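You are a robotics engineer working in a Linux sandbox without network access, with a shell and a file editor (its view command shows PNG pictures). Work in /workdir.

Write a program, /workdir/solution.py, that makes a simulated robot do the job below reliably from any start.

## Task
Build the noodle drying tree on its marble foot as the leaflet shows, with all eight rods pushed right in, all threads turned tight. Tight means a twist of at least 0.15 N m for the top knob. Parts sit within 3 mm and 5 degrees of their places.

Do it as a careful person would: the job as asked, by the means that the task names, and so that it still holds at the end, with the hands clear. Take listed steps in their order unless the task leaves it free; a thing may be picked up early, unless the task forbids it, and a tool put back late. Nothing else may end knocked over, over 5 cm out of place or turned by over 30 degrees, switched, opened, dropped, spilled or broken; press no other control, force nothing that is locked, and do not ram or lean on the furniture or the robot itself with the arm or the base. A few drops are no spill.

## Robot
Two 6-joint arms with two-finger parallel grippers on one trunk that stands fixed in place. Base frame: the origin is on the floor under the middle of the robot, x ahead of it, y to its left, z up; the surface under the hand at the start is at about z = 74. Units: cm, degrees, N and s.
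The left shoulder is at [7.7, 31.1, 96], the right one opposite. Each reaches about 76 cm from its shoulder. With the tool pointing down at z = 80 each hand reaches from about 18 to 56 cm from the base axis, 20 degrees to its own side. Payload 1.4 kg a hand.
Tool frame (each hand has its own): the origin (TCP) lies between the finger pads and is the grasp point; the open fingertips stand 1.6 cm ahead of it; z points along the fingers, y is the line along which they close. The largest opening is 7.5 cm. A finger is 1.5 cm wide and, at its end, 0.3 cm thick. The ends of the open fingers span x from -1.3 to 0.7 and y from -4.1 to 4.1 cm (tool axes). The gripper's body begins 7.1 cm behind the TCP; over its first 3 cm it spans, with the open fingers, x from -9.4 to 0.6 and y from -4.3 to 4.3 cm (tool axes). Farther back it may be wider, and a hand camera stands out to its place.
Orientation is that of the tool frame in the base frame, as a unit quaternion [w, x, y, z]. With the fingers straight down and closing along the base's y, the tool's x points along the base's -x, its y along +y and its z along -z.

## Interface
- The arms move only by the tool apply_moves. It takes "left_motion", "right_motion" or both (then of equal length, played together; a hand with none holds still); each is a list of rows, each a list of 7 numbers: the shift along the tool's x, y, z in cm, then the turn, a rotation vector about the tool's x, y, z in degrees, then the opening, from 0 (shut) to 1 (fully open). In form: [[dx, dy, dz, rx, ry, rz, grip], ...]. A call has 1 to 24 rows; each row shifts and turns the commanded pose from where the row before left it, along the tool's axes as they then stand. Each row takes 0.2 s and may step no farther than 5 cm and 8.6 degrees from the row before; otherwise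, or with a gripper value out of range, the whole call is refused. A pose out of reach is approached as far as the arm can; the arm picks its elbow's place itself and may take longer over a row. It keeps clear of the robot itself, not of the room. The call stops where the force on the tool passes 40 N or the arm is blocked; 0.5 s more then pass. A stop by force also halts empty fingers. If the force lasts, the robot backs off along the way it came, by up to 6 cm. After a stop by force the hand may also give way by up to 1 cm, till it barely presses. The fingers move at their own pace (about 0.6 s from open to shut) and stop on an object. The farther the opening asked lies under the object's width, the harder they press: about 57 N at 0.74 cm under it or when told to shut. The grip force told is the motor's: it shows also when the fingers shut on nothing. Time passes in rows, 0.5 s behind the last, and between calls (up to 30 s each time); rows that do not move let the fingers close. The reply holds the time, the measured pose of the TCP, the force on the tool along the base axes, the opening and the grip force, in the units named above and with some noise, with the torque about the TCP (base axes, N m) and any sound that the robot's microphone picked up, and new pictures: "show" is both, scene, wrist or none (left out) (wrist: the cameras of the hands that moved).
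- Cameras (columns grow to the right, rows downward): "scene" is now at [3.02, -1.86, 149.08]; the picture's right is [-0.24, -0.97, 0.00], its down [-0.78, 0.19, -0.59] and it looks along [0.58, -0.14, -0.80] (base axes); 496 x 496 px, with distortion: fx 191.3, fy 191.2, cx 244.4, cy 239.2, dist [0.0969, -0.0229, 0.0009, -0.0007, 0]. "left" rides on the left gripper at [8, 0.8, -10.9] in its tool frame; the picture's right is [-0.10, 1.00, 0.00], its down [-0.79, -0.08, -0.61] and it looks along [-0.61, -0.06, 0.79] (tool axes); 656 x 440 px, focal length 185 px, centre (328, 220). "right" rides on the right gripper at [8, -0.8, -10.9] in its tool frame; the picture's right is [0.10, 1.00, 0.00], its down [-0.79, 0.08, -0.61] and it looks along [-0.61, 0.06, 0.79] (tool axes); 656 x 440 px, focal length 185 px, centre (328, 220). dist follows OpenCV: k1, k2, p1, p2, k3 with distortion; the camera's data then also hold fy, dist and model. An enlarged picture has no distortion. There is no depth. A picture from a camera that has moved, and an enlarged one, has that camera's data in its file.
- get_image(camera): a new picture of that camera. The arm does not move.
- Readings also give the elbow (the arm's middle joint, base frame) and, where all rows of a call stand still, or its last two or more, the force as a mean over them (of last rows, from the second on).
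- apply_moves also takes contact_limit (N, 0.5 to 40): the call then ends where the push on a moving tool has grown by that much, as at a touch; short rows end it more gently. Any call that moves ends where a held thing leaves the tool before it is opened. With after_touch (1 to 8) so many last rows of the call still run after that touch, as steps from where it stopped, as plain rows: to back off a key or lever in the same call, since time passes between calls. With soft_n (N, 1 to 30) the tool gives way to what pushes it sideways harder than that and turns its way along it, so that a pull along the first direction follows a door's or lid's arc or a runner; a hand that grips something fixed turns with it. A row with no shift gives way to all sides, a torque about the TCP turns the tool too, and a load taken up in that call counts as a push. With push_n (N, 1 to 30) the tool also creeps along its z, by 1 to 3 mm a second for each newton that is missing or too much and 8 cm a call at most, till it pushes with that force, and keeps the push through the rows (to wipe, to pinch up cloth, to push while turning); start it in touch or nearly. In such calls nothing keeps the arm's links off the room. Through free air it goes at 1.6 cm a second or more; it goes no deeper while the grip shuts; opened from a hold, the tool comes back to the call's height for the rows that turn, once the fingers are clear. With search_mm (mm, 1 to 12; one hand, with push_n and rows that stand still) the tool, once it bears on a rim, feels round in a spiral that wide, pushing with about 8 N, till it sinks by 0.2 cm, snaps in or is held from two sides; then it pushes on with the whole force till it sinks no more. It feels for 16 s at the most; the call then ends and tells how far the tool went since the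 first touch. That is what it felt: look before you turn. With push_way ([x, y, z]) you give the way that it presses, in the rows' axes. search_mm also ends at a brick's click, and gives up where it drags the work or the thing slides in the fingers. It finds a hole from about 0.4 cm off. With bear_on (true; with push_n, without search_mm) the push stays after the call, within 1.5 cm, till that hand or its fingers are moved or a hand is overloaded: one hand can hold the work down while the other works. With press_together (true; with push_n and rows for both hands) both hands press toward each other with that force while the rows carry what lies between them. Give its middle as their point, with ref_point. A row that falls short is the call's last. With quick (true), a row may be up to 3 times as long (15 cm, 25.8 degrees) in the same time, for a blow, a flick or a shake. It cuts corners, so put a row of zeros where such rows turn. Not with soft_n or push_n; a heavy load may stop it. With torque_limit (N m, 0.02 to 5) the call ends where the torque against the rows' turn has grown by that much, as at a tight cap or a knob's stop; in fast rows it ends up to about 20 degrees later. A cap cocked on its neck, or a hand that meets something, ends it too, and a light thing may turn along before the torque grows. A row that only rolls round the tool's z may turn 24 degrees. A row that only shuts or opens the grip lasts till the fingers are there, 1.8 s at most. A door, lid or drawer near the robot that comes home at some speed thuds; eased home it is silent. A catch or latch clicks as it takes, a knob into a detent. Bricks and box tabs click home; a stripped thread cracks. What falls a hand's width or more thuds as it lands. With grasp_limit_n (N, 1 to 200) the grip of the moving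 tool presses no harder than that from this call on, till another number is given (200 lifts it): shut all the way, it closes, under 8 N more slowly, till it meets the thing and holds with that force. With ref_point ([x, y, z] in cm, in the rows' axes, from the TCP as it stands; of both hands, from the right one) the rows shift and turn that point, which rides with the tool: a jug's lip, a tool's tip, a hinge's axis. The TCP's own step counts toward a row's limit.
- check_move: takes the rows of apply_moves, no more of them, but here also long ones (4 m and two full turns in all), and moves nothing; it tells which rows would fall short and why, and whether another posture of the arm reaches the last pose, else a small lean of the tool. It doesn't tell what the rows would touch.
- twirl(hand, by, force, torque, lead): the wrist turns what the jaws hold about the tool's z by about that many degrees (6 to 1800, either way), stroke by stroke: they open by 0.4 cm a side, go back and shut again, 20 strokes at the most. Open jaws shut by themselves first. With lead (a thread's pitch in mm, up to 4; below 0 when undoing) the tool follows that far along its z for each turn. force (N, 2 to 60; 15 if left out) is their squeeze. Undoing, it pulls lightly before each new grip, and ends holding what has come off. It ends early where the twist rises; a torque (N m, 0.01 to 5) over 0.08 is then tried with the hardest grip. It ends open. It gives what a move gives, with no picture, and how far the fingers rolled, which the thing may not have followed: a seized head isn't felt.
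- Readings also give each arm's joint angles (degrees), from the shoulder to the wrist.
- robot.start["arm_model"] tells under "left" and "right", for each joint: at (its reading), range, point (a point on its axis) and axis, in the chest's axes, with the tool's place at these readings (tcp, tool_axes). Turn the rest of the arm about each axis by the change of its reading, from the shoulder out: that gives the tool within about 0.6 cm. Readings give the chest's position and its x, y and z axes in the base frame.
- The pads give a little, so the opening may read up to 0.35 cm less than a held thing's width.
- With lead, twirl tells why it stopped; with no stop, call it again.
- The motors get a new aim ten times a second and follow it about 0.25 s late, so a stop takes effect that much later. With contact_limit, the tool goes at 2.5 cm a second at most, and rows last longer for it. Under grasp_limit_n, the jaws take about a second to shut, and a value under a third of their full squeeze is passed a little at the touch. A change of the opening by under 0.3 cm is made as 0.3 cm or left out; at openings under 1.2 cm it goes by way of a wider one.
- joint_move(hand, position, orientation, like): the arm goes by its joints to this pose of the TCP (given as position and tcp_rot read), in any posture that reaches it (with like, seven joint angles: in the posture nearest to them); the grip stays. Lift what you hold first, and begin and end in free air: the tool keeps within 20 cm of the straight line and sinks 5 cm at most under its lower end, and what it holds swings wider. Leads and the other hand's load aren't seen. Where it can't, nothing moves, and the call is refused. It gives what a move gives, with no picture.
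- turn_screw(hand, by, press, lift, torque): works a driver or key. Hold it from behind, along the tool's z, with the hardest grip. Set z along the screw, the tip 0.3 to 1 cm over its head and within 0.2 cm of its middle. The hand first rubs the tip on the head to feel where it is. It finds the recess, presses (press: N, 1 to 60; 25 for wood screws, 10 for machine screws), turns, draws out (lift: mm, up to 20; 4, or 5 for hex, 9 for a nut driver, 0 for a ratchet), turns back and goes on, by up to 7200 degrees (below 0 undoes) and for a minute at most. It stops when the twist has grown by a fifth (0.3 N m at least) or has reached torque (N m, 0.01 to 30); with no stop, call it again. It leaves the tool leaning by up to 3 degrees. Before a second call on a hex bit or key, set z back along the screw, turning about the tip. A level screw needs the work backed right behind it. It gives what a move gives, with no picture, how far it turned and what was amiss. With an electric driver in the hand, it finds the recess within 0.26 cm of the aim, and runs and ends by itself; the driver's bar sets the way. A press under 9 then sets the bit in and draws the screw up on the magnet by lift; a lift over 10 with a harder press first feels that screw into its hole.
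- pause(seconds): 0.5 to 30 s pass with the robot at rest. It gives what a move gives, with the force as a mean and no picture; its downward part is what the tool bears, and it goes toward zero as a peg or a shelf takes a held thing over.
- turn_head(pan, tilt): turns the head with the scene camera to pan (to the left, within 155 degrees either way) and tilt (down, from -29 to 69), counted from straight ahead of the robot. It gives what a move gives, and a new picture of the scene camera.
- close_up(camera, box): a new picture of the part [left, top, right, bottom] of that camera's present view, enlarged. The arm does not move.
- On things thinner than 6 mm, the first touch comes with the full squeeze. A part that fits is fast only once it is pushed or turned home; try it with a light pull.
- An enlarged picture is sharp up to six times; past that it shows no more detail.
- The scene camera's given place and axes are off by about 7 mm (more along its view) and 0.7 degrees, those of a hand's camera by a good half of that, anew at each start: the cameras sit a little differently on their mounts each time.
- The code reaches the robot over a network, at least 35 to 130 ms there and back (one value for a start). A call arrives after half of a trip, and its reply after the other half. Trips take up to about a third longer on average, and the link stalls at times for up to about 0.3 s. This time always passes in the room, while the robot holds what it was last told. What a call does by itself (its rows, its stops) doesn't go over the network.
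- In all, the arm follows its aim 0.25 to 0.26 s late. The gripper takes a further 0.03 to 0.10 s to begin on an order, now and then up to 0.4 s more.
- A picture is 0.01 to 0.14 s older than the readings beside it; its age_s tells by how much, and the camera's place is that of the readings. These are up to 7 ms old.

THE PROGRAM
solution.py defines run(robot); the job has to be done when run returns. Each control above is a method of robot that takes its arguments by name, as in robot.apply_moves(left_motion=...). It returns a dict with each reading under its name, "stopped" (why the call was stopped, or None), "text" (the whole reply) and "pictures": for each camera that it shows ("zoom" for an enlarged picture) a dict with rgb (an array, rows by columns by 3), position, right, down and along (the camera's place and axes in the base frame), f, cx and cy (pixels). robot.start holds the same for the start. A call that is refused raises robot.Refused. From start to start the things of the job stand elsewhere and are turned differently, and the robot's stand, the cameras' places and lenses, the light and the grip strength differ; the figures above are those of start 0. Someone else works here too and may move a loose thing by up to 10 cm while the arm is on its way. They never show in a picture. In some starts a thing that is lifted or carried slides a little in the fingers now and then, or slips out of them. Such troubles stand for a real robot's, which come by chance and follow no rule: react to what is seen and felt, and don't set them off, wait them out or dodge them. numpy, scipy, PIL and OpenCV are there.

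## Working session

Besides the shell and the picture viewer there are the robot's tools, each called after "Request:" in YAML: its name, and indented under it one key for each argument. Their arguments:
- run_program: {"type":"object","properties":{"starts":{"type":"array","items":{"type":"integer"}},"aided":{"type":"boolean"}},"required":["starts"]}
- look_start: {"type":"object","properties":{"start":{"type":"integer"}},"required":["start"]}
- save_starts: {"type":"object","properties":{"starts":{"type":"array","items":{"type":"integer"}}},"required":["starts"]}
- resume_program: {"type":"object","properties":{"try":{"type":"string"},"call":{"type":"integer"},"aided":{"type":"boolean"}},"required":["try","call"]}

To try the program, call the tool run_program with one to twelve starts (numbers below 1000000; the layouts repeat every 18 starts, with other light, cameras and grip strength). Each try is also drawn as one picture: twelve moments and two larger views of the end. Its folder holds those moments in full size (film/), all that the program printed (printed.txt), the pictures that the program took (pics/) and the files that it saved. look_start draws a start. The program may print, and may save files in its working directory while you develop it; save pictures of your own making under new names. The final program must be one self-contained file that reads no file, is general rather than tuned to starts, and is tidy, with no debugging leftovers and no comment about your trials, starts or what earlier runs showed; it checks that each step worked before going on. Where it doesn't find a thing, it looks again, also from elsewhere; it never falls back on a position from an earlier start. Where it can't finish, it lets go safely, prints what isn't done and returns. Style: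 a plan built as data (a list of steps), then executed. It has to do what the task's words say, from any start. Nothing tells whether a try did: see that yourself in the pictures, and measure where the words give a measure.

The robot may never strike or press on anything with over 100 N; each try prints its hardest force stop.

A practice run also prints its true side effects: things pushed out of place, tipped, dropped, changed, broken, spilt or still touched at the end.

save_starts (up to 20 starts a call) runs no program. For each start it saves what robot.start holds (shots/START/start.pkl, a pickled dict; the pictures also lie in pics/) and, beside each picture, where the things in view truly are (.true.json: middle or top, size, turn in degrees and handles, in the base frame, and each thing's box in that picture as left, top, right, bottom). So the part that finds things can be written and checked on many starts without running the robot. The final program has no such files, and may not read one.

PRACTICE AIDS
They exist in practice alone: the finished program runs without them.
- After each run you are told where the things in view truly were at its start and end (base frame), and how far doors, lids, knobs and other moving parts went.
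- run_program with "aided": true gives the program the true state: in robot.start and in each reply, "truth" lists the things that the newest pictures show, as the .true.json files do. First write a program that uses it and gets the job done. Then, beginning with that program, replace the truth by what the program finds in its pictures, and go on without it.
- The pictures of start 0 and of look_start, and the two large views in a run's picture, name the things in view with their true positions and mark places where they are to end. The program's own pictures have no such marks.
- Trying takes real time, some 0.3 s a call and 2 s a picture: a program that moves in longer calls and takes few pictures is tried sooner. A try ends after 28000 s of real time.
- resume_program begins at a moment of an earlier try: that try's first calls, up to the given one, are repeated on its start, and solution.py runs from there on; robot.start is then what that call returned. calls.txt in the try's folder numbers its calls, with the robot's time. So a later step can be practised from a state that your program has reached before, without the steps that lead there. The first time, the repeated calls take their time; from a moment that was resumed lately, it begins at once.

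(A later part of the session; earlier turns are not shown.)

```bash
cd /workdir; cat src/f_plan.py src/g_arm.py src/h_cell.py
```

```text
# ---------------------------------------------------------------- room for the arms

ARM_SOLIDS = [(1, block((-4.5, 4.5), (-5.5, 5.5), (0, 31))), (2, block((-4, 28), (-4.5, 4.5), (0.5, 10.5))),
              (3, block((-4, 11), (-4.5, 4.5), (-4, 7.5)))]
CAMERA_SOLIDS = [block((6.6, 10), (-2.2, 2.2), (-14, -10.6)), block((-2, 7), (-1.4, 1.4), (-13, -11.8))]


def surface_points(solids, spacing=1.0):
    """Points along the lines between each solid's corners."""
    points = []
    for solid in solids:
        for a, b in itertools.combinations(solid.points, 2):
            points.append(np.linspace(a, b, 2 + int(norm(b - a) / spacing)))
    points = np.vstack(points)
    return points[np.unique((points / (0.7 * spacing)).round(), axis=0, return_index=True)[1]]


def grid(xs, ys, zs):
    return np.stack(np.meshgrid(xs, ys, zs), axis=-1).reshape(-1, 3)


TRUNK = np.vstack([grid([16.0], np.arange(-41, 42, 1.5), [86.0, 88.0, 90.0]),
                   grid(np.arange(-6, 16, 2.0), np.r_[-41, np.arange(-20, 21, 2.5), 41], [90.0]),
                   grid([4.0], [-3.0, 0, 3.0], np.arange(90, 150, 2.0))])


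@functools.cache
def part_points(kind):
    return surface_points(SHAPES[kind].solids, 1.5 if kind == 'foot' else 0.6)


@dataclass
class Room:
    """What an arm has to keep clear of: points, and slabs given as (pose of the top, half sizes)."""
    points: np.ndarray
    slabs: list

    def height(self, points):
        """How far the nearest of some points is from the table and the slabs."""
        least = points[:, 2].min() - TABLE
        for top, halves in self.slabs:
            local = apply(inv(top), points)
            beside = (np.abs(local[:, :2]) - halves).max(axis=1)
            least = min(least, np.maximum(local[:, 2], beside).min())
        return least


class Body:
    """An arm with its hand at one opening and what it holds, as convex pieces.

    The fingers' distances count so many times as much as those of the rest.
    """

    def __init__(self, hand, gap, load=None, fingers=1.0):
        *tips, palm, wrist = gripper_shape(round(gap, 1)).solids
        if load is not None:
            kind, grip = load
            tips.append(Convex(apply(grip, SHAPES[kind].corners())))
        self.hand = hand
        self.groups = [(6, tips, fingers), (6, [palm, wrist] + CAMERA_SOLIDS, 1.0)]
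        self.groups += [(link, [solid], 1.0) for link, solid in ARM_SOLIDS]
        self.corners = [np.vstack([solid.points for solid in solids]) for _, solids, _ in self.groups]

    def clearance(self, q, room, enough=4.0):
        frames, least = links(self.hand, q), enough
        for (link, solids, weight), corners in zip(self.groups, self.corners):
            if link == 6:
                least = min(least, weight * room.height(apply(frames[link], corners)))
            local = apply(inv(frames[link]), room.points)
            local = within(local, corners.min(axis=0), corners.max(axis=0), least)
            for solid in solids if len(local) else []:
                near = within(local, solid.low, solid.high, least / weight)
                if len(near):
                    least = min(least, weight * solid.distance(near).min())
        return float(least)

    def points(self, q):
        frames = links(self.hand, q)
        return np.vstack([apply(frames[link], surface_points(solids, 2.0)) for link, solids, _ in self.groups])


def within(points, low, high, margin):
    margin = max(margin, 0.0)
    return points[np.all((points > low - margin) & (points < high + margin), axis=1)]


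def joint_steps(a, b, degrees):
    travel = np.abs(b - a) @ (1.6, 1.4, 1.2, 0.8, 0.7, 0.5)
    return np.linspace(a, b, 2 + int(travel / degrees))[1:]


def route(body, start, goal, room, margin=2.5):
    """Corners of a free way in joint space, or None."""
    margins = [min(margin, body.clearance(q, room) - 0.15) for q in (start, goal)]

    def free(a, b):
        for q in joint_steps(a, b, 2.5):
            near = [m + 0.06 * np.abs(q - end).sum() for m, end in zip(margins, (start, goal))]
            if body.clearance(q, room, margin) < min(margin, *near):
                return False
        return True

    if free(start, goal):
        return [start, goal]
    rng = np.random.default_rng(1)
    low = np.maximum(np.minimum(start, goal) - (25, 35, 35, 45, 45, 60), JOINT_LOW + (6, 6, 20, 6, 12, 6))
    high = np.minimum(np.maximum(start, goal) + (25, 15, 25, 35, 45, 60), JOINT_HIGH - (6, 6, 20, 6, 12, 6))
    trees = [[[start]], [[goal]]]
    for turn_number in range(1200):
        own, other = trees[turn_number % 2], trees[1 - turn_number % 2]
        target = rng.uniform(low, high)
        branch = min(own, key=lambda way: norm(way[-1] - target))
        q = branch[-1] + (target - branch[-1]) * min(1, rng.uniform(8, 45) / norm(target - branch[-1]))
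        if free(branch[-1], q):
            own.append(branch + [q])
            meeting = min(other, key=lambda way: norm(way[-1] - q))
            if free(q, meeting[-1]):
                way = own[-1] + meeting[::-1]
                return straightened(way[::-1] if turn_number % 2 else way, free)
    return None


def straightened(way, free):
    for _ in range(3):
        way = [way[0]] + [q for a, b in zip(way, way[1:]) for q in ((a + b) / 2, b)]
        kept, k = [way[0]], 0
        while k < len(way) - 1:
            k = next(j for j in range(len(way) - 1, k, -1) if j == k + 1 or free(way[k], way[j]))
            kept.append(way[k])
        way = kept
    return way
# ---------------------------------------------------------------- moving an arm

BASE_PLAY = 0.1
STIFFNESS = np.array([80, 80, 80, 10, 10, 10.0])
FRICTION = np.array([0.07, 0.33, 0.14, 0.15, 0.17, 0.27])


class Trouble(Exception):
    """A step did not work out."""


class Arm:
    """One arm, moved by true tool poses; it makes up for its joints' friction and give."""

    def __init__(self, cell, hand):
        self.cell, self.hand, self.belief = cell, hand, cell.belief
        self.camera = hand + ' camera'
        self.opening, self.play, self.held = 1.0, 0.0, None
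        self.drift, self.bias = np.zeros(6), np.zeros(6)
        self.motors = self.command = None

    def read(self, reply):
        w, *xyz = reply[self.hand + '_tcp_rot']
        self.reading = pose(reply[self.hand + '_position'], Rotation.from_quat([*xyz, w]).as_matrix())
        self.gap = reply[self.hand + '_finger_gap']
        motors = joints_for(self.hand, self.reading)
        if self.command is None:
            self.command = self.reading
        else:
            self.play = float(np.clip(self.play - (motors - self.motors)[0], -BASE_PLAY, BASE_PLAY))
        self.motors = motors
        self.belief.moved(self.hand, motors + np.eye(6)[0] * self.play)

    @property
    def tool(self):
        return self.belief[self.hand]

    @property
    def joints(self):
        return joints_for(self.hand, self.tool)

    @property
    def grip(self):
        """Where the held thing is in the tool frame."""
        return self.belief.values[self.held]

    def body(self):
        load = (kind_of(self.held), self.grip) if self.held else None
        return Body(self.hand, max(self.gap, self.opening * OPEN), load)

    def spare(self, T):
        """Degrees that the motors have to spare with the tool truly at T."""
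        return slack(joints_for(self.hand, T) - self.belief.values[self.hand][ZEROS] - (0, 0.5, 0.6, 0.3, 0, 0))

    def give(self, T, load, point):
        """How far the joints give way when the tool exerts a force and a torque at a point."""
        rates = jacobian(self.hand, joints_for(self.hand, T), apply(T, point))
        return np.degrees(rates.T @ np.r_[load, 0, 0, 0][:6] / STIFFNESS)

    def load(self, point=(0, 0, 0)):
        """The force and torque that the tool exerts, told by how far the joints have given way."""
        lag = joints_for(self.hand, self.command) - self.motors - self.bias - FRICTION * self.drift
        rates = jacobian(self.hand, self.joints, apply(self.tool, point))
        return np.linalg.lstsq(rates.T, STIFFNESS * np.radians(lag), rcond=None)[0]

    def commands(self, poses, load=(0, 0, 0), point=(0, 0, 0)):
        """The commands under which the tool goes through these poses while it exerts a load."""
        commands, last = [], self.belief.motors[self.hand]
        for T in poses:
            q = self.belief.motors_for(self.hand, T)
            self.drift, last = np.clip(self.drift + (q - last) / 0.12, -1, 1), q
            lead = self.bias + (FRICTION + np.eye(6)[0] * BASE_PLAY) * self.drift
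            commands.append(links(self.hand, q + lead + self.give(T, load, point))[-1])
        return commands

    def rows(self, commands, step=3.5, degrees=8.0):
        """Rows that lead the command through these poses, on straight lines between them."""
        rows = []
        for goal in commands:
            d = offset(goal, self.command)
            count = int(max(norm(d[:3]) / step, norm(d[3:]) / degrees)) + 1
            marks = [nudged(self.command, d * k / count) for k in range(count + 1)]
            for a, b in zip(marks, marks[1:]):
                D = inv(a) @ b
                rows.append([*map(float, D[:3, 3]), *map(float, rotvec(D)), self.opening])
            self.command = goal
        return rows

    def drive(self, commands, step=3.5, degrees=8.0, **options):
        rows = self.rows(commands, step, degrees)
        for k in range(0, len(rows), 24):
            reply = self.cell.call('apply_moves', **{self.hand + '_motion': rows[k:k + 24]}, **options)
            if reply['stopped']:
                self.command, self.bias = self.reading, np.zeros(6)
                break
        return reply

    def move(self, *poses, load=(0, 0, 0), point=(0, 0, 0), **options):
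        return self.drive(self.commands(poses, load, point), **options)

    def glide(self, T, step=1.5, **options):
        """Go to T on a straight line."""
        start, d = self.tool, offset(T, self.tool)
        count = int(max(norm(d[:3]) / step, norm(d[3:]) / 6)) + 1
        return self.move(*(nudged(start, d * (k + 1) / count) for k in range(count)), **options)

    def learn(self, T):
        """In free air, what a move to T fell short by is added to the next ones."""
        short = self.belief.motors_for(self.hand, T) - self.belief.motors[self.hand]
        self.bias = np.clip(self.bias + 0.4 * short, -2, 2)

    def settle(self, T, point=(0, 0, 0), within=0.1, tries=4):
        """In free air, bring a point of the tool to where T puts it."""
        for _ in range(tries):
            d = offset(T @ pose(point), self.tool @ pose(point))
            if norm(d[:3]) < within and norm(d[3:]) < 0.4 + 3 * within:
                break
            self.glide(T)
            self.learn(T)

    def set_gap(self, gap, **options):
        self.opening = float(np.clip(gap / OPEN, 0, 1))
        return self.drive([self.command], **options)

    def travel(self, T, ignore=(), margin=2.5):
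        """Go to T on a way that keeps clear of everything known."""
        way = route(self.body(), self.joints, joints_for(self.hand, T), self.cell.room(self, ignore), margin)
        if way is None:
            raise Trouble(f'no free way for the {self.hand} arm')
        poses = [self.tool]
        for a, b in zip(way, way[1:]):
            fine = [links(self.hand, q)[-1] for q in joint_steps(a, b, 1.0)]
            for this, following in zip(fine, fine[1:] + [None]):
                d = offset(following, poses[-1]) if following is not None else np.full(6, np.inf)
                if norm(d[:3]) > 3.3 or norm(d[3:]) > 7.5:
                    poses.append(this)
        reply = self.move(*poses[1:], step=4.5, degrees=8.5)
        if reply['stopped'] or norm(offset(T, self.tool)[:3]) > 2.5:
            raise Trouble(f'the {self.hand} arm was held up: {reply["stopped"]}')
        self.learn(T)
# ---------------------------------------------------------------- the robot and its cameras

def stated_camera(picture):
    return frame(picture['position'], picture['along'], np.array(picture['right'], float))


class Cell:
    """The robot together with what it knows of the things around it."""

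    def __init__(self, robot):
        self.robot, self.belief = robot, Belief()
        self.arms = {hand: Arm(self, hand) for hand in SIDE}
        self.things, self.slabs, self.furniture = [], [], TRUNK
        self.lenses = {name + ' camera': picture for name, picture in robot.start['pictures'].items()}
        self.belief.head = stated_camera(self.lenses['scene camera'])
        for arm in self.arms.values():
            arm.read(robot.start)

    def call(self, control, **arguments):
        reply = getattr(self.robot, control)(**arguments)
        if 'left_position' in reply:
            for arm in self.arms.values():
                arm.read(reply)
        return reply

    def other(self, arm):
        return next(a for a in self.arms.values() if a is not arm)

    def enter(self, name, T, cov, parent=None):
        """Enter a thing at T in the room; cov tells its doubt in relation to its parent."""
        if name not in self.things:
            self.things.append(name)
        back = inv(self.belief[parent])
        self.belief.put(name, back @ T, twice(back) @ cov @ twice(back).T, parent)

    def room(self, arm, ignore=()):
        """All that an arm may run into."""
        other = self.other(arm)
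        points = [self.furniture] + ([] if other.hand in ignore else [other.body().points(other.joints)])
        points += [apply(self.belief[name], part_points(kind_of(name))) for name in self.things
                   if name not in (*ignore, arm.held, other.held)]
        foot = [(self.belief['foot'], (7.5, 7.5))] if 'foot' in self.things and 'foot' not in ignore else []
        return Room(np.vstack(points), self.slabs + foot)

    def screens(self, camera, skip=()):
        """What may hide a thing from a camera, and by how much to widen it."""
        screens = [(shape_of(name), self.belief[name], 0.08) for name in self.things if name not in skip]
        for arm in self.arms.values():
            if arm.hand not in skip:
                screens.append((gripper_shape(round(arm.gap, 1)), arm.tool, 0.12 if arm.camera == camera else 0.4))
        return screens

    def snap(self, camera, points, margin=1.0):
        """An enlarged picture that takes in these points and a margin around them."""
        lens = self.lenses[camera]
        view = View(lens, self.belief[camera])
        pixels = view.project(points)
        if 'dist' in lens:
            k1, k2 = lens['dist'][:2]
            r2 = np.minimum((((pixels - view.centre) / view.f) ** 2).sum(axis=1, keepdims=True), 2.5)
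            pixels = view.centre + (pixels - view.centre) * (1 + k1 * r2 + k2 * r2 ** 2)
        border = margin * view.f / np.linalg.norm(points - view.camera[:3, 3], axis=1).min()
        low = np.clip(pixels.min(axis=0) - border, 0, view.size)
        high = np.clip(pixels.max(axis=0) + border, 0, view.size)
        half = view.size * np.clip(((high - low) / view.size).max(), 1 / 6, 1) / 2
        middle = np.clip((low + high) / 2, half, view.size - half)
        box = [int(round(v)) for v in (*(middle - half), *(middle + half))]
        picture = self.call('close_up', camera=camera.split()[0], box=box)['pictures']['zoom']
        return View(picture, view.camera, camera)

    def measure(self, view, name, least=0.4):
        """Fit a thing in a picture just taken and, if it is there, take that in."""
        prior, cov = self.belief[name], 2 * self.belief.doubt(name, view.name) + doubt(0.02, 0.1)
        view.camera, view.screens = self.belief[view.name], self.screens(view.name, [name])
        fit = locate([view], shape_of(name), prior, cov)
        self.note(view, name, fit, prior)
        if fit.support < least or fit.count < 12:
            return False
        noise = self.sight_noise(view, name, fit.pose)
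        self.belief.relate(name, view.name, unbiased(fit, prior, cov).pose, fit.information, noise)
        return True

    @staticmethod
    def sight_noise(view, name, T):
        """What a fit can be off by because the drawn shape is not quite the real one."""
        seen = apply(T, view.visible(shape_of(name), T)[0])
        middle, size = seen.mean(axis=0), norm(np.ptp(seen, axis=0))
        sight = middle - view.camera[:3, 3]
        carry = lever(T[:3, 3] - middle)
        noise = doubt((0.012, 0.012, 0.012 + 0.04 * norm(sight) / size), 0.05 + 1.2 / size, frame(middle, sight))
        return carry @ noise @ carry.T

    def look(self, camera, *names, points=None, margin=1.5):
        """Take one picture of some things, or of these points of them; tell which were there."""
        if points is None:
            points = np.vstack([apply(self.belief[name], shape_of(name).corners()) for name in names])
        view = self.snap(camera, points, margin)
        return [name for name in names if self.measure(view, name)]

    def calibrate_hand(self, arm):
        """Find how a hand's camera sits on its mount from where the open fingers show."""
        tips = np.array([(0.6, y, z) for y in (-5.5, 5.5) for z in (-3.5, 1.6)])
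        view, tool = self.snap(arm.camera, apply(arm.tool, tips)), arm.tool
        cov = self.belief.doubt(arm.hand, arm.camera)
        fit = locate([view], gripper_shape(round(arm.gap, 1)), tool, cov)
        if fit.support > 0.6:
            noise = doubt((0.04, 0.01, 0.06), 0.3, tool)
            self.belief.relate(arm.hand, arm.camera, unbiased(fit, tool, cov).pose, fit.information, noise)
        return fit.support > 0.6

    def note(self, view, name, fit, prior):
        pass
```

```bash
cd /workdir; cat src/i_hold.py src/i_watch.py src/j_skills.py src/k_fit.py src/l_steps.py
```

```text
# ---------------------------------------------------------------- ways to hold a part

@dataclass
class Holding:
    """How a kind of part may be held: lean from its axis, height on it, depth short of the TCP."""
    width: float
    leans: tuple
    heights: tuple
    depths: tuple
    turns: int = 4
    length: float = 0.0    # given where either end may be up

    def grasps(self):
        """Tool poses in the part's frame, each with a cost; the first of each list is liked best."""
        for lean, height, depth in itertools.product(self.leans, self.heights, self.depths):
            cost = abs(lean - self.leans[0]) / 60 + abs(height - self.heights[0]) / 8
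            cost += abs(depth - self.depths[0]) / 2
            yield cost, shift(z=height) @ aimed((0, 0, 0), 0, lean) @ shift(z=-depth)

    def twins(self, flips=True):
        """The moves that leave the part looking the same."""
        twins = [turn(Z, 360 * k / self.turns) for k in range(self.turns)]
        if self.length and flips:
            twins += [S @ shift(z=self.length) @ turn(Y, 180) for S in twins]
        return twins


UPRIGHT_LEANS = (35, 25, 15, 45, 55, 65, 80, 95, 110)
HOLDING = {
    'stick': Holding(1.0, (65, 58, 75, 85, 95, 105), (8, 7, 9.5, 11), (0.7, 1.0)),
    'post': Holding(2.4, (65, 58, 75, 85, 95, 105), (9, 8, 10.5, 12, 13.5), (0.7, 1.0)),
    'dark hub': Holding(6.0, UPRIGHT_LEANS[:5], (1.7,), (0.2, 0.6, 1.0)),
    'red hub': Holding(6.0, UPRIGHT_LEANS[:5], (1.7,), (0.2, 0.6, 1.0)),
    'spacer': Holding(2.6, UPRIGHT_LEANS, (2.0,), (0.2, 0.6, 1.0), length=SPACER_HEIGHT),
    'knob': Holding(3.25, UPRIGHT_LEANS, (2.1,), (0.0, 0.4, 0.8), turns=24),
    'rod': Holding(1.0, (70, 55, 85, 100, 115, 125), (9, 11, 7), (0.7,), turns=24, length=ROD_LENGTH),
}
HOVER = 5.0


def gap_for(name):
    return min(OPEN, HOLDING[kind_of(name)].width + 2.0)


def unease(arm, body, room, poses, limit=np.inf):
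    """What it costs to have the tool at all these poses; infinite where that can't be."""
    cost = 2.5 * np.exp(-(min(arm.spare(T) for T in poses) - 2) / 7)
    if cost > min(2.5, limit):
        return np.inf
    clearance = np.inf
    for T in poses:
        clearance = min(clearance, body.clearance(joints_for(arm.hand, T), room))
        if clearance < 0.5:
            return np.inf
    return cost + 2.5 * np.exp(-(clearance - 0.5) / 0.7)


def cheapest(arm, body, room, choices, limit=np.inf):
    """Of (cost, tool poses, label) choices, the one that costs least, as (cost, label)."""
    best = (limit, None)
    for cost, poses, label in sorted(choices, key=lambda c: c[0] - arm.spare(c[1][0]) / 100):
        if cost < best[0]:
            total = cost + unease(arm, body, room, poses, best[0] - cost)
            if total < best[0]:
                best = (total, label)
    return best if best[1] is not None else (np.inf, None)


def ways_to_take(name, place, grasp):
    """The choices for taking a part that lies at some place with a grasp or one of its twins."""
    for S in HOLDING[kind_of(name)].twins():
        T = place @ S @ grasp
        if T[2, 2] < 0.1 and abs(T[2, 1]) < 0.35:
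            yield 2 * abs(T[2, 1]), [T, shift(z=HOVER) @ T], S


def ways_to_fit(name, seat, stroke, grasp):
    """The choices for fitting a part so held into its seat, and for drawing the hand back."""
    for S in HOLDING[kind_of(name)].twins(flips=False):
        T = seat @ S @ grasp
        yield 0.0, [seat @ shift(z=stroke + 2.5) @ S @ grasp, T, T @ shift(z=-3)], S


def choose_grasp(cell, arm, name, seat, stroke):
    """The grasp that best suits both taking a part and fitting it, as (cost, twin, grasp)."""
    body = Body(arm.hand, gap_for(name), fingers=2.5)
    other = cell.other(arm).hand
    there, gone = cell.room(arm, [other]), cell.room(arm, [other, name])
    best = (np.inf, None, None)
    for cost, grasp in sorted(HOLDING[kind_of(name)].grasps(), key=lambda g: g[0]):
        taking, twin = cheapest(arm, body, there, ways_to_take(name, cell.belief[name], grasp), best[0] - cost)
        if twin is not None:
            cost += taking
            cost += cheapest(arm, body, gone, ways_to_fit(name, seat, stroke, grasp), best[0] - cost)[0]
            if cost < best[0]:
                best = (cost, twin, grasp)
    return best
# ---------------------------------------------------------------- looking with a free hand

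def rest_pose(hand):
    bearing = 65 * SIDE[hand]
    return aimed(arm_base(hand) + level(bearing) * 29 + 2 * Z, bearing, 15)


def rest(arm):
    if norm(offset(rest_pose(arm.hand), arm.tool)[:3]) > 3:
        arm.travel(rest_pose(arm.hand))


def vantages(arm, point, distances):
    """Tool poses from which the hand's camera has the point in view, clear of the fingers."""
    camera, bearing = mount(arm.hand)[:3, 3], heading(point - arm_base(arm.hand))
    for distance, pitch, swing, aside in itertools.product(
            distances, range(0, 91, 15), range(-75, 76, 15), (0, -28, 28)):
        ahead = camera + distance * rot(X * aside) @ rot(Y * -14) @ Z
        yield aimed(point, bearing + swing, pitch) @ pose(-ahead)


def watch(cell, arm, points, dislike, skip=(), distances=(24, 31), stay=0.3):
    """Bring a free hand to where its camera sees the points; dislike prices a line of sight."""
    middle, screens = points.mean(axis=0), cell.screens(None, [*skip, arm.hand])
    body, room, choices = arm.body(), cell.room(arm), []
    for k, T in enumerate([arm.tool, *vantages(arm, middle, distances)]):
        if arm.spare(T) > 3:
            eye = View(cell.lenses[arm.camera], T @ cell.belief.values[arm.camera])
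            if eye.inside(eye.project(points), 25).all():
                sight = middle - eye.camera[:3, 3]
                cost = dislike(unit(sight)) + norm(sight) / 25 + 2.5 * np.exp(-(arm.spare(T) - 2) / 7)
                choices.append((cost - stay * (k == 0), k, T, eye.camera[:3, 3]))
    best = (np.inf, None, None)
    for cost, k, T, eye in sorted(choices, key=lambda c: c[:2]):
        if cost < best[0] and body.clearance(joints_for(arm.hand, T), room) > (2.5 if k else 1.5):
            hidden = np.zeros(len(points), bool)
            for shape, place, grow in screens + [(gripper_shape(round(arm.gap, 1)), T, 0.1)]:
                hidden |= shape.hides(place, points, eye, grow + 0.3)
            best = min(best, (cost + 3 * hidden.mean(), k, T), key=lambda c: c[0])
    if best[1]:
        arm.travel(best[2])
    return best[1] is not None


def across(*directions):
    """Prices a line of sight by how little it runs across the given directions."""
    return lambda sight: sum(2 * (sight @ unit(d)) ** 2 for d in directions)


def along(direction):
    return lambda sight: 3 * (1 - sight @ unit(direction))
# ---------------------------------------------------------------- taking and fitting parts

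def rename_axes(belief, name, twin):
    """Describe a symmetric part by another of its equal frames."""
    slot, before = belief.slots[name], belief.values[name]
    belief.values[name] = before @ twin
    change = np.eye(len(belief.cov))
    change[slot, slot] = lever(belief.values[name][:3, 3] - before[:3, 3])
    belief.cov = change @ belief.cov @ change.T


def close_on(cell, arm, name, squeeze=200):
    """Shut the fingers and tell whether they hold the part."""
    arm.set_gap(0, grasp_limit_n=squeeze)
    width = HOLDING[kind_of(name)].width
    if not width - 0.5 < arm.gap < width + 0.2:
        return False
    belief, arm.held = cell.belief, name
    belief.attach(name, arm.hand)
    belief.loosen(name, doubt((0.08, 0.3, 0.08), (3, 1, 3), arm.tool))
    centre_in_hand(belief, arm)
    return True


def centre_in_hand(belief, arm):
    """The pads centre what they hold and square it to themselves."""
    grip = arm.grip
    along = -grip[:3, 3] @ grip[:3, 2]
    axis = grip[:3, 2] * (1, 0, 1)
    side = grip[:3, 0] if HOLDING[kind_of(arm.held)].turns > 4 else np.cross(Y, axis) * np.sign(grip[1, 1])
    squared = frame(apply(grip, (0, 0, along)) * (1, 0, 1), axis, side) @ shift(z=-along)
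    carry = lever(arm.tool[:3, 3] - belief[arm.held][:3, 3])
    information = carry.T @ firmness((np.inf, 0.02, np.inf), (0.3, np.inf, 0.3), arm.tool) @ carry
    belief.relate(arm.held, arm.hand, arm.tool @ squared, information)


def take(cell, arm, name, grasp):
    """Pick a part up with a grasp that is given in the part's frame."""
    belief = cell.belief
    arm.opening = gap_for(name) / OPEN
    arm.travel(shift(z=HOVER) @ belief[name] @ grasp)
    if not cell.look(arm.camera, name):
        raise Trouble(f'the {name} is not where it was')
    arm.glide(shift(z=2.0) @ belief[name] @ grasp)
    cell.look(arm.camera, name)
    arm.settle(shift(z=2.0) @ belief[name] @ grasp, within=0.15)
    arm.glide(belief[name] @ grasp, step=1.0)
    if not close_on(cell, arm, name):
        raise Trouble(f'the fingers missed the {name}')
    arm.glide(shift(z=HOVER) @ arm.tool)
# ---------------------------------------------------------------- fitting a held part

class Fitting:
    """A held part on its way into its seat. Heights count back along the seat's z axis."""

    def __init__(self, cell, arm, step):
        self.cell, self.arm, self.belief, self.step = cell, arm, cell.belief, step
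        self.name, self.helper = arm.held, cell.other(arm)
        body = Body(arm.hand, gap_for(self.name), fingers=2.5)
        seat = self.belief[step.base] @ step.seat
        choices = ways_to_fit(self.name, seat, step.stroke, inv(arm.grip))
        twin = cheapest(arm, body, cell.room(arm, [self.helper.hand]), choices)[1]
        if twin is None:
            raise Trouble(f'the {self.name} is held so that it cannot be fitted')
        self.place = step.seat @ twin

    @property
    def seat(self):
        return self.belief[self.step.base] @ self.place

    @property
    def tip(self):
        return self.arm.grip[:3, 3]

    def at(self, height, wiggle=np.eye(4)):
        return self.seat @ shift(z=height) @ wiggle @ inv(self.arm.grip)

    def miss(self):
        return offset(inv(self.seat) @ self.belief[self.name], np.eye(4))

    def height(self):
        return self.miss()[2]

    def look(self, camera, close):
        mouth = apply(self.seat, [(0, 0, self.step.stroke + d) for d in (-0.7, 1.5)])
        points = mouth if close else np.vstack([mouth, apply(self.belief[self.name], shape_of(self.name).corners())])
        return self.cell.look(camera, self.step.base, self.name, points=points, margin=self.step.margin)

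    def line_up(self):
        """Bring the part just before the mouth, seen from both hands."""
        arm, stroke = self.arm, self.step.stroke
        arm.travel(self.at(stroke + 2.5))
        self.belief.loosen(self.name, doubt((0.15, 0.01, 0.15), (0.1, 1.5, 0.1), arm.tool))
        self.look(arm.camera, False)
        arm.glide(self.at(stroke + 1.0))
        mouth = apply(self.seat, [(0, 0, stroke + d) for d in (0, 0.7, 1.4, 2.5)])
        sight = np.cross(np.cross(self.seat[:3, 2], mouth[0] - self.belief[arm.camera][:3, 3]), self.seat[:3, 2])
        watch(self.cell, self.helper, mouth, across(sight, 0.5 * self.seat[:3, 2] - 0.2 * sight / norm(sight)),
              skip=[self.name, self.step.base])
        self.look(self.helper.camera, False)
        arm.settle(self.at(stroke + 0.5), self.tip, within=0.15)
        for camera in (arm.camera, self.helper.camera):
            self.look(camera, True)

    def push(self, poses, force):
        self.arm.move(*poses, load=self.seat[:3, :3] @ force, point=self.tip)

    def circle(self, height, radius, twist, turns=2):
        angles = np.arange(6 * turns + 1) * 60
        sizes = np.r_[np.linspace(0.6, 1, len(angles) - 1), 0]
        return [self.at(height, pose(level(a) * radius * s, rot(Z * twist * s * np.sin(np.radians(a / 2)))))
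                for a, s in zip(angles, sizes)]

    def enter_straight(self):
        """Lead a part in by its chamfer; tell whether it went in."""
        stroke, lead = self.step.stroke, self.step.lead
        self.arm.settle(self.at(stroke + 0.3), self.tip, within=0.1)
        self.push([self.at(h) for h in np.arange(stroke, stroke - lead - 0.3, -0.2)], -0.5 * Z)
        for force, radius in ((2, 0.2), (4, 0.35)):
            if self.height() < stroke - lead:
                break
            self.push(self.circle(self.height() - 0.4, radius, 2), -force * Z)
        return self.height() < stroke - lead

    def enter_tilted(self):
        """Dip one corner of a sharp square end into the hole, slide it home and right the part."""
        stroke, half = self.step.stroke, HOLDING[self.name].width / np.sqrt(2)

        def tilted(way, degrees, inset, height):
            wiggle = pose(way * (half - inset), rot(np.cross(Z, way) * degrees)) @ pose(-way * half)
            return self.at(stroke + height, wiggle)

        ways = [level(45 + 90 * k) for k in range(4)]
        choices = [(0.0, [tilted(way, 9, 0.5, -0.4)], way) for way in ways]
        room = self.cell.room(self.arm, [self.step.base])
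        way = cheapest(self.arm, Body(self.arm.hand, self.arm.gap), room, choices)[1]
        if way is None:
            return self.enter_straight()
        self.arm.glide(tilted(way, 9, 0.5, 0.4))
        self.arm.settle(tilted(way, 9, 0.5, 0.3), self.tip, within=0.12)
        self.push([tilted(way, 9, 0.5, h) for h in (0.1, -0.1, -0.3, -0.3)], -0.5 * Z)
        self.push([tilted(way, 9, inset, -0.35) for inset in (0.3, 0.1, -0.1, -0.1)], 2 * way - Z)
        self.push([tilted(way, a, -0.1, -0.9 + a / 20) for a in np.arange(8, -1.5, -1)], 2 * way - 3 * Z)
        if self.height() > stroke - self.step.lead:
            self.push(self.circle(self.height() - 0.4, 0.15, 2), -4 * Z)
        return self.height() < stroke - self.step.lead

    def slide_home(self, most):
        """Push on, harder where it sticks, till the part stands under the full force."""
        force = 1.0
        for _ in range(30):
            before = self.height()
            stride = float(np.clip(before - 0.2, 0.4, 1.8))
            poses = [self.at(before - d) for d in np.linspace(0, stride, 5)[1:]]
            if force > 3 and before > 0.3:
                poses += self.circle(before - stride, 0.15, 1.5, turns=1)
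            self.push(poses, -force * Z)
            if before - self.height() > 0.4 * stride + 0.1:
                force = max(1.0, force - 2)
            elif force < most:
                force = min(most, force + 3)
            else:
                break
        self.arm.move(self.at(max(self.height(), -0.1)))

    def let_go(self):
        arm, belief = self.arm, self.belief
        belief.attach(self.name, self.step.base)
        arm.held = None
        arm.set_gap(gap_for(self.name))
        belief.loosen(self.name, doubt(0.1, 1.0))
        arm.glide(arm.tool @ shift(z=-3.5))
@dataclass
class Step:
    part: str
    base: str
    seat: np.ndarray
    stroke: float
    lead: float
    force: float
    margin: float = 2.0


PLAN = [Step('stick', 'foot', shift(*STICK_HOLE, -STICK_HOLE_DEPTH), STICK_HOLE_DEPTH, 0.8, 7),
        Step('post', 'foot', shift(z=-POST_HOLE_DEPTH), POST_HOLE_DEPTH, 0.6, 10, 2.6),
        Step('dark hub', 'post', shift(z=SHOULDER), POST_LENGTH - SHOULDER, 2.0, 7, 3.8),
        Step('spacer', 'post', shift(z=SHOULDER + 2.6), POST_LENGTH - SHOULDER - 2.6, 2.0, 7, 2.4),
        Step('red hub', 'post', shift(z=SHOULDER + 6) @ turn(Z, 45), POST_LENGTH - SHOULDER - 6, 2.0, 7, 3.8),
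        Step('knob', 'post', shift(z=SHOULDER + 8.6), POST_LENGTH - SHOULDER - 8.6, 0.2, 4, 2.4)]
```

```bash
cd /workdir; cat dev/e_common.py dev/e_dbg.py dev/e6.py dev/load.py dev/t17.py dev/mont.py; cat runs/012_start2/dbg.txt | head -100
```

```text
import pickle
class Rec:
    def __init__(s,r): s.r=r; s.start=r.start; s.Refused=r.Refused; s.log=[('start',{},s.strip(r.start))]
    def strip(s,d):
        d=dict(d); d['pictures']={c:{k:v for k,v in p.items() if k!='rgb'} for c,p in d.get('pictures',{}).items()}; return d
    def __getattr__(s,n):
        def f(**kw):
            o=getattr(s.r,n)(**kw); s.log.append((n,kw,s.strip(o))); return o
        return f
    def save(s): pickle.dump(s.log,open('log.pkl','wb'))
import pickle,traceback,time,os
np.set_printoptions(precision=2,suppress=True,linewidth=200)
_n=[0];BASE=[0]
def CN(cell): return BASE[0]+len(cell.robot.log)-1
def _note(self,view,name,fit,prior):
    _n[0]+=1
    im=view.rgb.copy()
    sh=shape_of(name)
    for T,c in ((prior,(255,0,255)),(fit.pose,(0,255,255))):
        for u in view.project(apply(T,view.visible(sh,T)[0])):
            cv2.circle(im,tuple(np.round(u*16).astype(int).tolist()),12,c,-1,cv2.LINE_AA,4)
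    cv2.putText(im,f'{_n[0]} {name} {fit.support:.2f} c{CN(self)}',(5,20),0,.6,(255,255,0),2)
    cv2.imwrite(f'fit_{_n[0]:03d}.jpg',im[...,::-1],[1,88])
    if not hasattr(view,'saved'):
        view.saved=1;SHOTS.append(dict(call=CN(self),cam=view.name,camera=view.camera,poses={n:self.belief[n] for n in self.things+list(SIDE)},gaps={h:a.gap for h,a in self.arms.items()}))
    LOG(f'  fit{_n[0]} c{CN(self)} {view.name[:5]} {name} sup {fit.support:.2f} n {fit.count} d',offset(fit.pose,prior))
SHOTS=[]
Cell.note=_note
_log=open('dbg.txt','w')
def LOG(*a): print(*a,file=_log,flush=True)
def extra(r): return [l for l in r['text'].split('\n') if not l.startswith(('left_','right_','time','chest','head','left joints','right joints'))]
_call=Cell.call
def _logged(self,control,**kw):
    r=_call(self,control,**kw);self.last=r if 'time' in r else getattr(self,'last',None)
    if control not in('close_up','get_image','turn_head') and (extra(r) or r['stopped']): LOG(f'  ! c{CN(self)}',r['stopped'],extra(r))
    return r
Cell.call=_logged
def show(arm,tag,*more):
    r=arm.cell.last
    LOG(f'c{CN(arm.cell)} t{r["time"]:.0f}',tag,arm.hand,'p',arm.tool[:3,3],'F',np.array(r[arm.hand+'_wrist_force']),'gap',arm.gap,*more)
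def checkpoint(c,tag):
    st=dict(call=CN(c),belief=vars(c.belief),arms={h:{k:v for k,v in vars(a).items() if k not in('cell','belief')} for h,a in c.arms.items()},
        cell={k:v for k,v in vars(c).items() if k not in('robot','belief','arms','last')})
    pickle.dump(st,open(f'ck_{tag.replace(" ","_")}.pkl','wb'));LOG('== checkpoint',tag,'call',CN(c))
def restore(robot,path):
    st=pickle.load(open(path,'rb'));c=Cell.__new__(Cell);vars(c).update(st['cell']);c.robot=robot
    c.belief=Belief();vars(c.belief).update(st['belief']);c.arms={h:Arm(c,h) for h in SIDE}
    for h,a in c.arms.items(): vars(a).update(st['arms'][h])
    BASE[0]=st['call'];c.last=robot.start;return c
def cheat(c,truth):
    k=0;by=-90
    for t in truth:
        if t['name']=='post board': by=t['yaw'];c.slabs.append((pose((*t['centre'][:2],75),rot(Z*by)),(14.5,13)))
    for t in truth:
        n,p,y=t['name'],np.array(t['centre']),t['yaw']
        flat=doubt((.4,.4,.05),(.2,.2,3));lying=doubt((.5,.5,.05),(.2,.2,3))
        if n=='marble foot': c.enter('foot',pose(p+1.6*Z,rot(Z*y)),doubt((.4,.4,.03),(.05,.05,2)))
        if n=='noodle post': c.enter('post',frame(p,level(by),Z)@shift(z=-12.45),lying)
        if n=='lifting stick': c.enter('stick',frame(p,level(by),Z)@shift(z=-7),lying)
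        if n in('dark hub','red hub'): c.enter(n,pose(p-1.3*Z,rot(Z*y)),flat)
        if n=='hub spacer': c.enter('spacer',pose(p-1.7*Z,rot(Z*y)),flat)
        if n=='top knob': c.enter('knob',pose(p-1.7*Z),flat)
        if n=='drying rod': k+=1;c.enter(f'rod {k}',frame(p,level(y+90),Z)@shift(z=-7),lying)
def run(robot):
    robot=Rec(robot)
    try: main(robot)
    except Exception: traceback.print_exc(file=_log);_log.flush()
    robot.save();pickle.dump(SHOTS,open('shots.pkl','wb'))
_push=Fitting.push
def _p(self,poses,force):
    _push(self,poses,force);show(self.arm,f'push {force.round(1)} n{len(poses)}',self.miss())
Fitting.push=_p
def calib(c,A):
    B=c.belief;LOG(c.calibrate_hand(A));F=B['foot'][:3,3];be=heading(F-arm_base(A.hand))
    for d,dz,pit,roll in ((0,14,20,0),(40,9,50,0),(-40,9,50,0)):
        A.travel(aimed(F+dz*Z,be+d,pit,roll));c.look(A.camera,'foot')
    rest(A)
def do(c,step):
    R=c.arms['right'];B=c.belief;name=step.part
    t=time.time();cost,S,G=choose_grasp(c,R,name,B[step.base]@step.seat,step.stroke);LOG(name,cost,time.time()-t,G[:3,3],angle(G[:3,2],-Z))
    rename_axes(B,name,S);take(c,R,name,G);show(R,'taken');rest(c.other(R))
    f=Fitting(c,R,step);f.line_up();show(R,'lined',f.miss(),'doubt',np.sqrt(np.diag(B.doubt(name,step.base))),'grip',offset(R.grip,inv(G)))
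    checkpoint(c,name+' lined')
    if name=='knob': return
    for k in range(3):
        if (f.enter_tilted if name=='post' else f.enter_straight)(): break
        f.look(f.helper.camera,True);R.glide(f.at(step.stroke+.6));B.loosen(name,doubt((.1,.01,.1),(.1,1,.1),R.tool))
        for cam in (R.camera,f.helper.camera): f.look(cam,True)
    else: raise Trouble('no entry')
    f.slide_home(step.force);f.let_go()
    for cam in (R.camera,f.helper.camera): c.look(cam,step.base,name)
    LOG('rel',offset(B.values[name],f.place));checkpoint(c,name)
def main(robot):
    c=Cell(robot);R=c.arms['right'];L=c.arms['left'];B=c.belief
    cheat(c,robot.start['truth'])
    rest(R);calib(c,L);calib(c,R);checkpoint(c,'foot')
    for step in PLAN: do(c,step)
import glob,json,pickle,os
exec(open('/workdir/dev/head.py').read())
for _f in sorted(glob.glob('/workdir/src/*.py')):
    exec(compile(open(_f).read(),_f,'exec'))
from PIL import Image
np.set_printoptions(precision=3,suppress=True,linewidth=170)
def loadpic(path):
    d=json.load(open(path[:-4]+'.json')); d['rgb']=np.array(Image.open(path).convert('RGB')); return d
def rawcam(p):
    R=np.column_stack([p['right'],p['down'],p['along']]); u,_,v=np.linalg.svd(R); return pose(p['position'],u@v)
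def loadview(path):
    p=loadpic(path); return View(p,rawcam(p))
def draw(view,items,scale=1):
    im=cv2.resize(view.rgb,None,fx=scale,fy=scale,interpolation=cv2.INTER_CUBIC)
    for k,(shape,T) in enumerate(items):
        pts,_=view.visible(shape,T)
        for u in view.project(apply(T,pts)):
            cv2.circle(im,tuple(np.round(((u+.5)*scale-.5)*16).astype(int).tolist()),14,[(0,255,255),(255,0,255),(255,255,0),(0,255,0)][k%4],-1,cv2.LINE_AA,4)
    return im
def sheet(ims,out='/tmp/a.png',cols=3,scale=1,flip=False):
    ims=[cv2.resize(i[::-1,::-1] if flip else i,None,fx=scale,fy=scale,interpolation=cv2.INTER_AREA) for i in ims]
    h=max(i.shape[0] for i in ims);w=max(i.shape[1] for i in ims);cols=min(cols,len(ims))
    M=np.zeros((h*((len(ims)+cols-1)//cols),w*cols,3),np.uint8)
    for k,i in enumerate(ims): M[h*(k//cols):h*(k//cols)+i.shape[0],w*(k%cols):w*(k%cols)+i.shape[1]]=i
    Image.fromarray(M).save(out)
def loadrun(run):
    """list of (index,name,kw,reading,{cam:pic})"""
    log=pickle.load(open(f'{run}/log.pkl','rb'))
    files={}
    for f in sorted(glob.glob(f'{run}/pics/*.png')):
        files.setdefault(os.path.basename(f)[4:-4] if os.path.basename(f)[3]=='_' else os.path.basename(f)[5:-4],[]).append(f)
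    for k in files: files[k].sort(key=lambda f:int(os.path.basename(f).split('_')[0]))
    out=[];last=None
    for i,(n,kw,d) in enumerate(log):
        if 'right_position' in d: last=d
        pics={c:files[c].pop(0) for c in d['pictures']}
        out.append((i,n,kw,last,pics))
    return out
def dimfit(make,dims,free,obs,iters=3,reach=3,verbose=True):
    """obs: list of [views,T]; fits dims[free] and every T"""
    dims=dict(dims)
    for it in range(iters):
        sh=make(**dims); data=[]
        for o in obs:
            o[1]=refine(o[0],sh,o[1],o[1],firmness(1,5),(reach,2,1.2)).pose
            for v in o[0]:
                pts,tg=v.visible(sh,o[1]); px,nr=v.trace(o[1],pts,tg)
                if len(pts)==0: continue
                g,w=nearest_edges(v,px,nr,reach); data.append((o,v,px+nr*g[:,None],nr,w,pts))
        def res(sh):
            r=[]
            for o,v,m,nr,w,p0 in data:
                pts,tg=sh.outline(apply(inv(o[1]),v.camera[:3,3])); px,n2=v.trace(o[1],pts,tg)
                D=np.linalg.norm(p0[:,None]-pts[None],axis=2)+3*(1-np.abs(nr@n2.T)); j=D.argmin(1)
                r.append(((m-px[j])*n2[j]).sum(1)*np.sign((nr*n2[j]).sum(1)))
            return np.concatenate(r)
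        r0=res(sh); Jd=np.array([(r0-res(make(**{**dims,k:dims[k]+.01})))/.01 for k in free]).T
        Jd[np.abs(Jd)>400]=0
        Jp=np.zeros((len(r0),6*len(obs)));a=0
        for o,v,m,nr,w,p0 in data:
            k=[x is o for x in obs].index(True); Jp[a:a+len(w),6*k:6*k+6]=v.rates(o[1],p0,nr); a+=len(w)
        J=np.hstack([Jd,Jp]);w=np.concatenate([d[4] for d in data]);x=np.zeros(J.shape[1])
        for _ in range(10):
            t=w/(1+((r0-J@x)/(reach*.4))**2)**2; H=J.T@(J*t[:,None])+np.eye(len(x))*1e-1; x=np.linalg.solve(H,J.T@(t*r0))
        for i,k in enumerate(free): dims[k]+=x[i]
        for k,o in enumerate(obs): o[1]=nudged(o[1],x[len(free)+6*k:][:6])
        sd=np.sqrt(np.diag(np.linalg.inv(H)))
        if verbose and it==iters-1: print({k:(round(float(dims[k]),3),round(float(sd[i]),3)) for i,k in enumerate(free)},'rms',np.sqrt((t*(r0-J@x)**2).sum()/t.sum()).round(2))
    return dims
exec(open('/workdir/dev/load.py').read())
os.chdir('/tmp');exec(open('/workdir/dev/e_dbg.py').read());os.chdir('/workdir')
class Fake:
    def __init__(s,k): s.start=pickle.load(open(f'shots/{k}/start.pkl','rb'))
def fake(k):
    c=Cell(Fake(k));cheat(c,json.load(open(f'shots/{k}/pics/000_scene.true.json'))['things']);return c
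if __name__=='__main__':
  for k in (0,2,5,14):
    c=fake(k);R=c.arms['right'];B=c.belief
    c.belief.motors['left']=np.array([-60,0,90,60,90,0.])
    post=B['foot']@shift(z=-2.5)
    for name,seat,stroke in (('stick',B['foot']@shift(5,-5,-2),2),('post',post,2.5),('dark hub',post@shift(z=15),9.9),('spacer',post@shift(z=17.6),7.3),('red hub',post@shift(z=21)@turn(Z,45),3.9),('knob',post@shift(z=23.6),1.3)):
        t=time.time();cost,S,G=choose_grasp(c,R,name,seat,stroke)
        print(k,name,round(cost,2),round(time.time()-t,1),*(() if G is None else (G[:3,3],round(angle(G[:3,2],-Z)))))
        c.enter(name,seat,doubt(.1,.1))
import sys
from PIL import Image, ImageDraw
def mont(files,out,cols=2,rot=0,scale=1):
    ims=[Image.open(f).convert('RGB').rotate(rot,expand=True) for f in files]
    ims=[i.resize((int(i.width*scale),int(i.height*scale)),Image.LANCZOS) for i in ims]
    w=max(i.width for i in ims);h=max(i.height for i in ims)
    M=Image.new('RGB',(w*cols,h*((len(ims)+cols-1)//cols)))
    for k,i in enumerate(ims):
        ImageDraw.Draw(i).text((3,3),files[k].split('/')[-1],fill=(255,0,255))
        M.paste(i,(w*(k%cols),h*(k//cols)))
    M.save(out)
if __name__=='__main__':
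    a=sys.argv
    mont(a[5:],a[1],int(a[2]),int(a[3]),float(a[4]))
True
  fit1 c4 left  foot sup 0.89 n 347 d [-1.16 -0.16 -0.64 -1.41  2.09  0.44]
  fit2 c6 left  foot sup 0.86 n 290 d [-0.13 -0.06  0.01 -0.    0.47  0.29]
  fit3 c8 left  foot sup 0.86 n 307 d [ 0.   -0.02 -0.09  0.02 -0.08 -0.  ]
True
  fit4 c13 right foot sup 0.72 n 391 d [ 0.21  1.13  0.17  1.43 -1.01 -2.  ]
  fit5 c15 right foot sup 0.87 n 269 d [-0.6   0.    0.03  0.66 -1.56 -0.31]
  fit6 c17 right foot sup 0.94 n 290 d [-0.33  0.37  0.4   0.86 -0.82 -0.25]
== checkpoint foot call 19
stick 1.6244251513011396 0.17783427238464355 [-0.68  0.   11.18] 75.0
  fit7 c21 right stick sup 0.88 n 263 d [-1.82 -0.37 -0.17 -0.12  0.42  6.63]
  fit8 c23 right stick sup 0.83 n 141 d [-0.19 -0.03 -0.11 -0.05 -0.32  0.23]
c26 t52 taken right p [ 40.48 -28.34  82.29] F [ 2.5 -0.6 -0.9] gap 0.91
  fit9 c28 right foot sup 0.92 n 192 d [ 0.03  0.12  0.26  0.15  0.03 -0.16]
  fit10 c28 right stick sup 0.89 n 101 d [ 0.23  0.16  0.14 -0.84  0.87  0.04]
  fit11 c31 left  foot sup 0.92 n 114 d [ 0.01 -0.16  0.17 -0.35 -0.19 -0.19]
  fit12 c31 left  stick sup 0.93 n 236 d [-0.02 -0.18 -0.04  1.04 -1.28 -0.18]
  fit13 c36 right foot sup 0.80 n 108 d [ 0.   -0.03 -0.02 -0.15  0.05 -0.25]
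  fit14 c36 right stick sup 0.85 n 26 d [0.01 0.04 0.02 0.04 0.06 0.03]
  fit15 c37 left  foot sup 0.92 n 95 d [-0.06 -0.01 -0.05 -0.3   0.02  0.22]
  fit16 c37 left  stick sup 0.89 n 86 d [ 0.01 -0.1  -0.02  0.01 -0.01 -0.11]
c37 t69 lined right p [38.31 -2.87 88.86] F [-0.5 -0.4 -0.1] gap 0.91 [ 0.15  0.02  2.86  0.26 -0.44 -0.05] doubt [0.02 0.02 0.01 0.2  0.17 0.27] grip [-0.36 -0.01  0.56  0.11 -0.07  0.04]
== checkpoint stick lined call 37
c41 t74 push [-0.  -0.  -0.5] n6 right p [38.22 -2.87 87.17] F [ 1.3 -0.1  0.1] gap 0.91 [-0.04  0.05  1.16  0.11  0.17  0.04]
c42 t75 push [-0. -0. -1.] n4 right p [38.21 -2.85 86.3 ] F [0.9 0.3 0.8] gap 0.91 [-0.01  0.07  0.3   0.07 -0.02  0.14]
c43 t76 push [-0. -0. -1.] n4 right p [38.21 -2.86 85.94] F [-0.3  0.2  1.8] gap 0.91 [-0.01  0.07 -0.06  0.08 -0.03  0.23]
c44 t78 push [-0. -0. -1.] n4 right p [38.27 -2.87 85.91] F [-1.1 -0.6  4.9] gap 0.91 [ 0.13  0.01 -0.08  0.04 -0.55  0.03]
c45 t79 push [-0. -0. -4.] n4 right p [38.17 -2.88 85.8 ] F [ 0.  -0.2  5.8] gap 0.91 [ 0.01  0.09 -0.19  0.22 -0.35  0.1 ]
c46 t80 push [-0. -0. -7.] n4 right p [38.07 -2.81 85.65] F [-3.3 -3.4 11. ] gap 0.91 [-0.04  0.21 -0.35  0.21 -0.26  0.36]
  fit17 c50 right foot sup 0.84 n 322 d [ 0.12  0.05  0.12  0.19 -0.27 -0.24]
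  fit18 c50 right stick sup 0.89 n 115 d [ 0.02  0.03  0.01 -0.37  1.11 -0.06]
  fit19 c51 left  foot sup 0.86 n 193 d [ 0.04 -0.01 -0.    0.    0.03 -0.  ]
  fit20 c51 left  stick sup 0.66 n 307 d [-0.07 -0.1  -0.08  0.43 -0.46 -1.25]
rel [ 0.03 -0.01 -0.04  0.13  0.18 -0.22]
== checkpoint stick call 51
post 3.082582583252411 0.2311267852783203 [-0.63  0.   13.8 ] 65.0
Traceback (most recent call last):
  File "solution.py", line 1543, in run
    try: main(robot)
         ~~~~^^^^^^^
  File "solution.py", line 1574, in main
    for step in PLAN: do(c,step)
                      ~~^^^^^^^^
  File "solution.py", line 1558, in do
    rename_axes(B,name,S);take(c,R,name,G);show(R,'taken');rest(c.other(R))
                          ~~~~^^^^^^^^^^^^
  File "solution.py", line 1324, in take
    arm.travel(shift(z=HOVER) @ belief[name] @ grasp)
    ~~~~~~~~~~^^^^^^^^^^^^^^^^^^^^^^^^^^^^^^^^^^^^^^^
  File "solution.py", line 1004, in travel
    raise Trouble(f'no free way for the {self.hand} arm')
<run_path>.Trouble: no free way for the right arm
```

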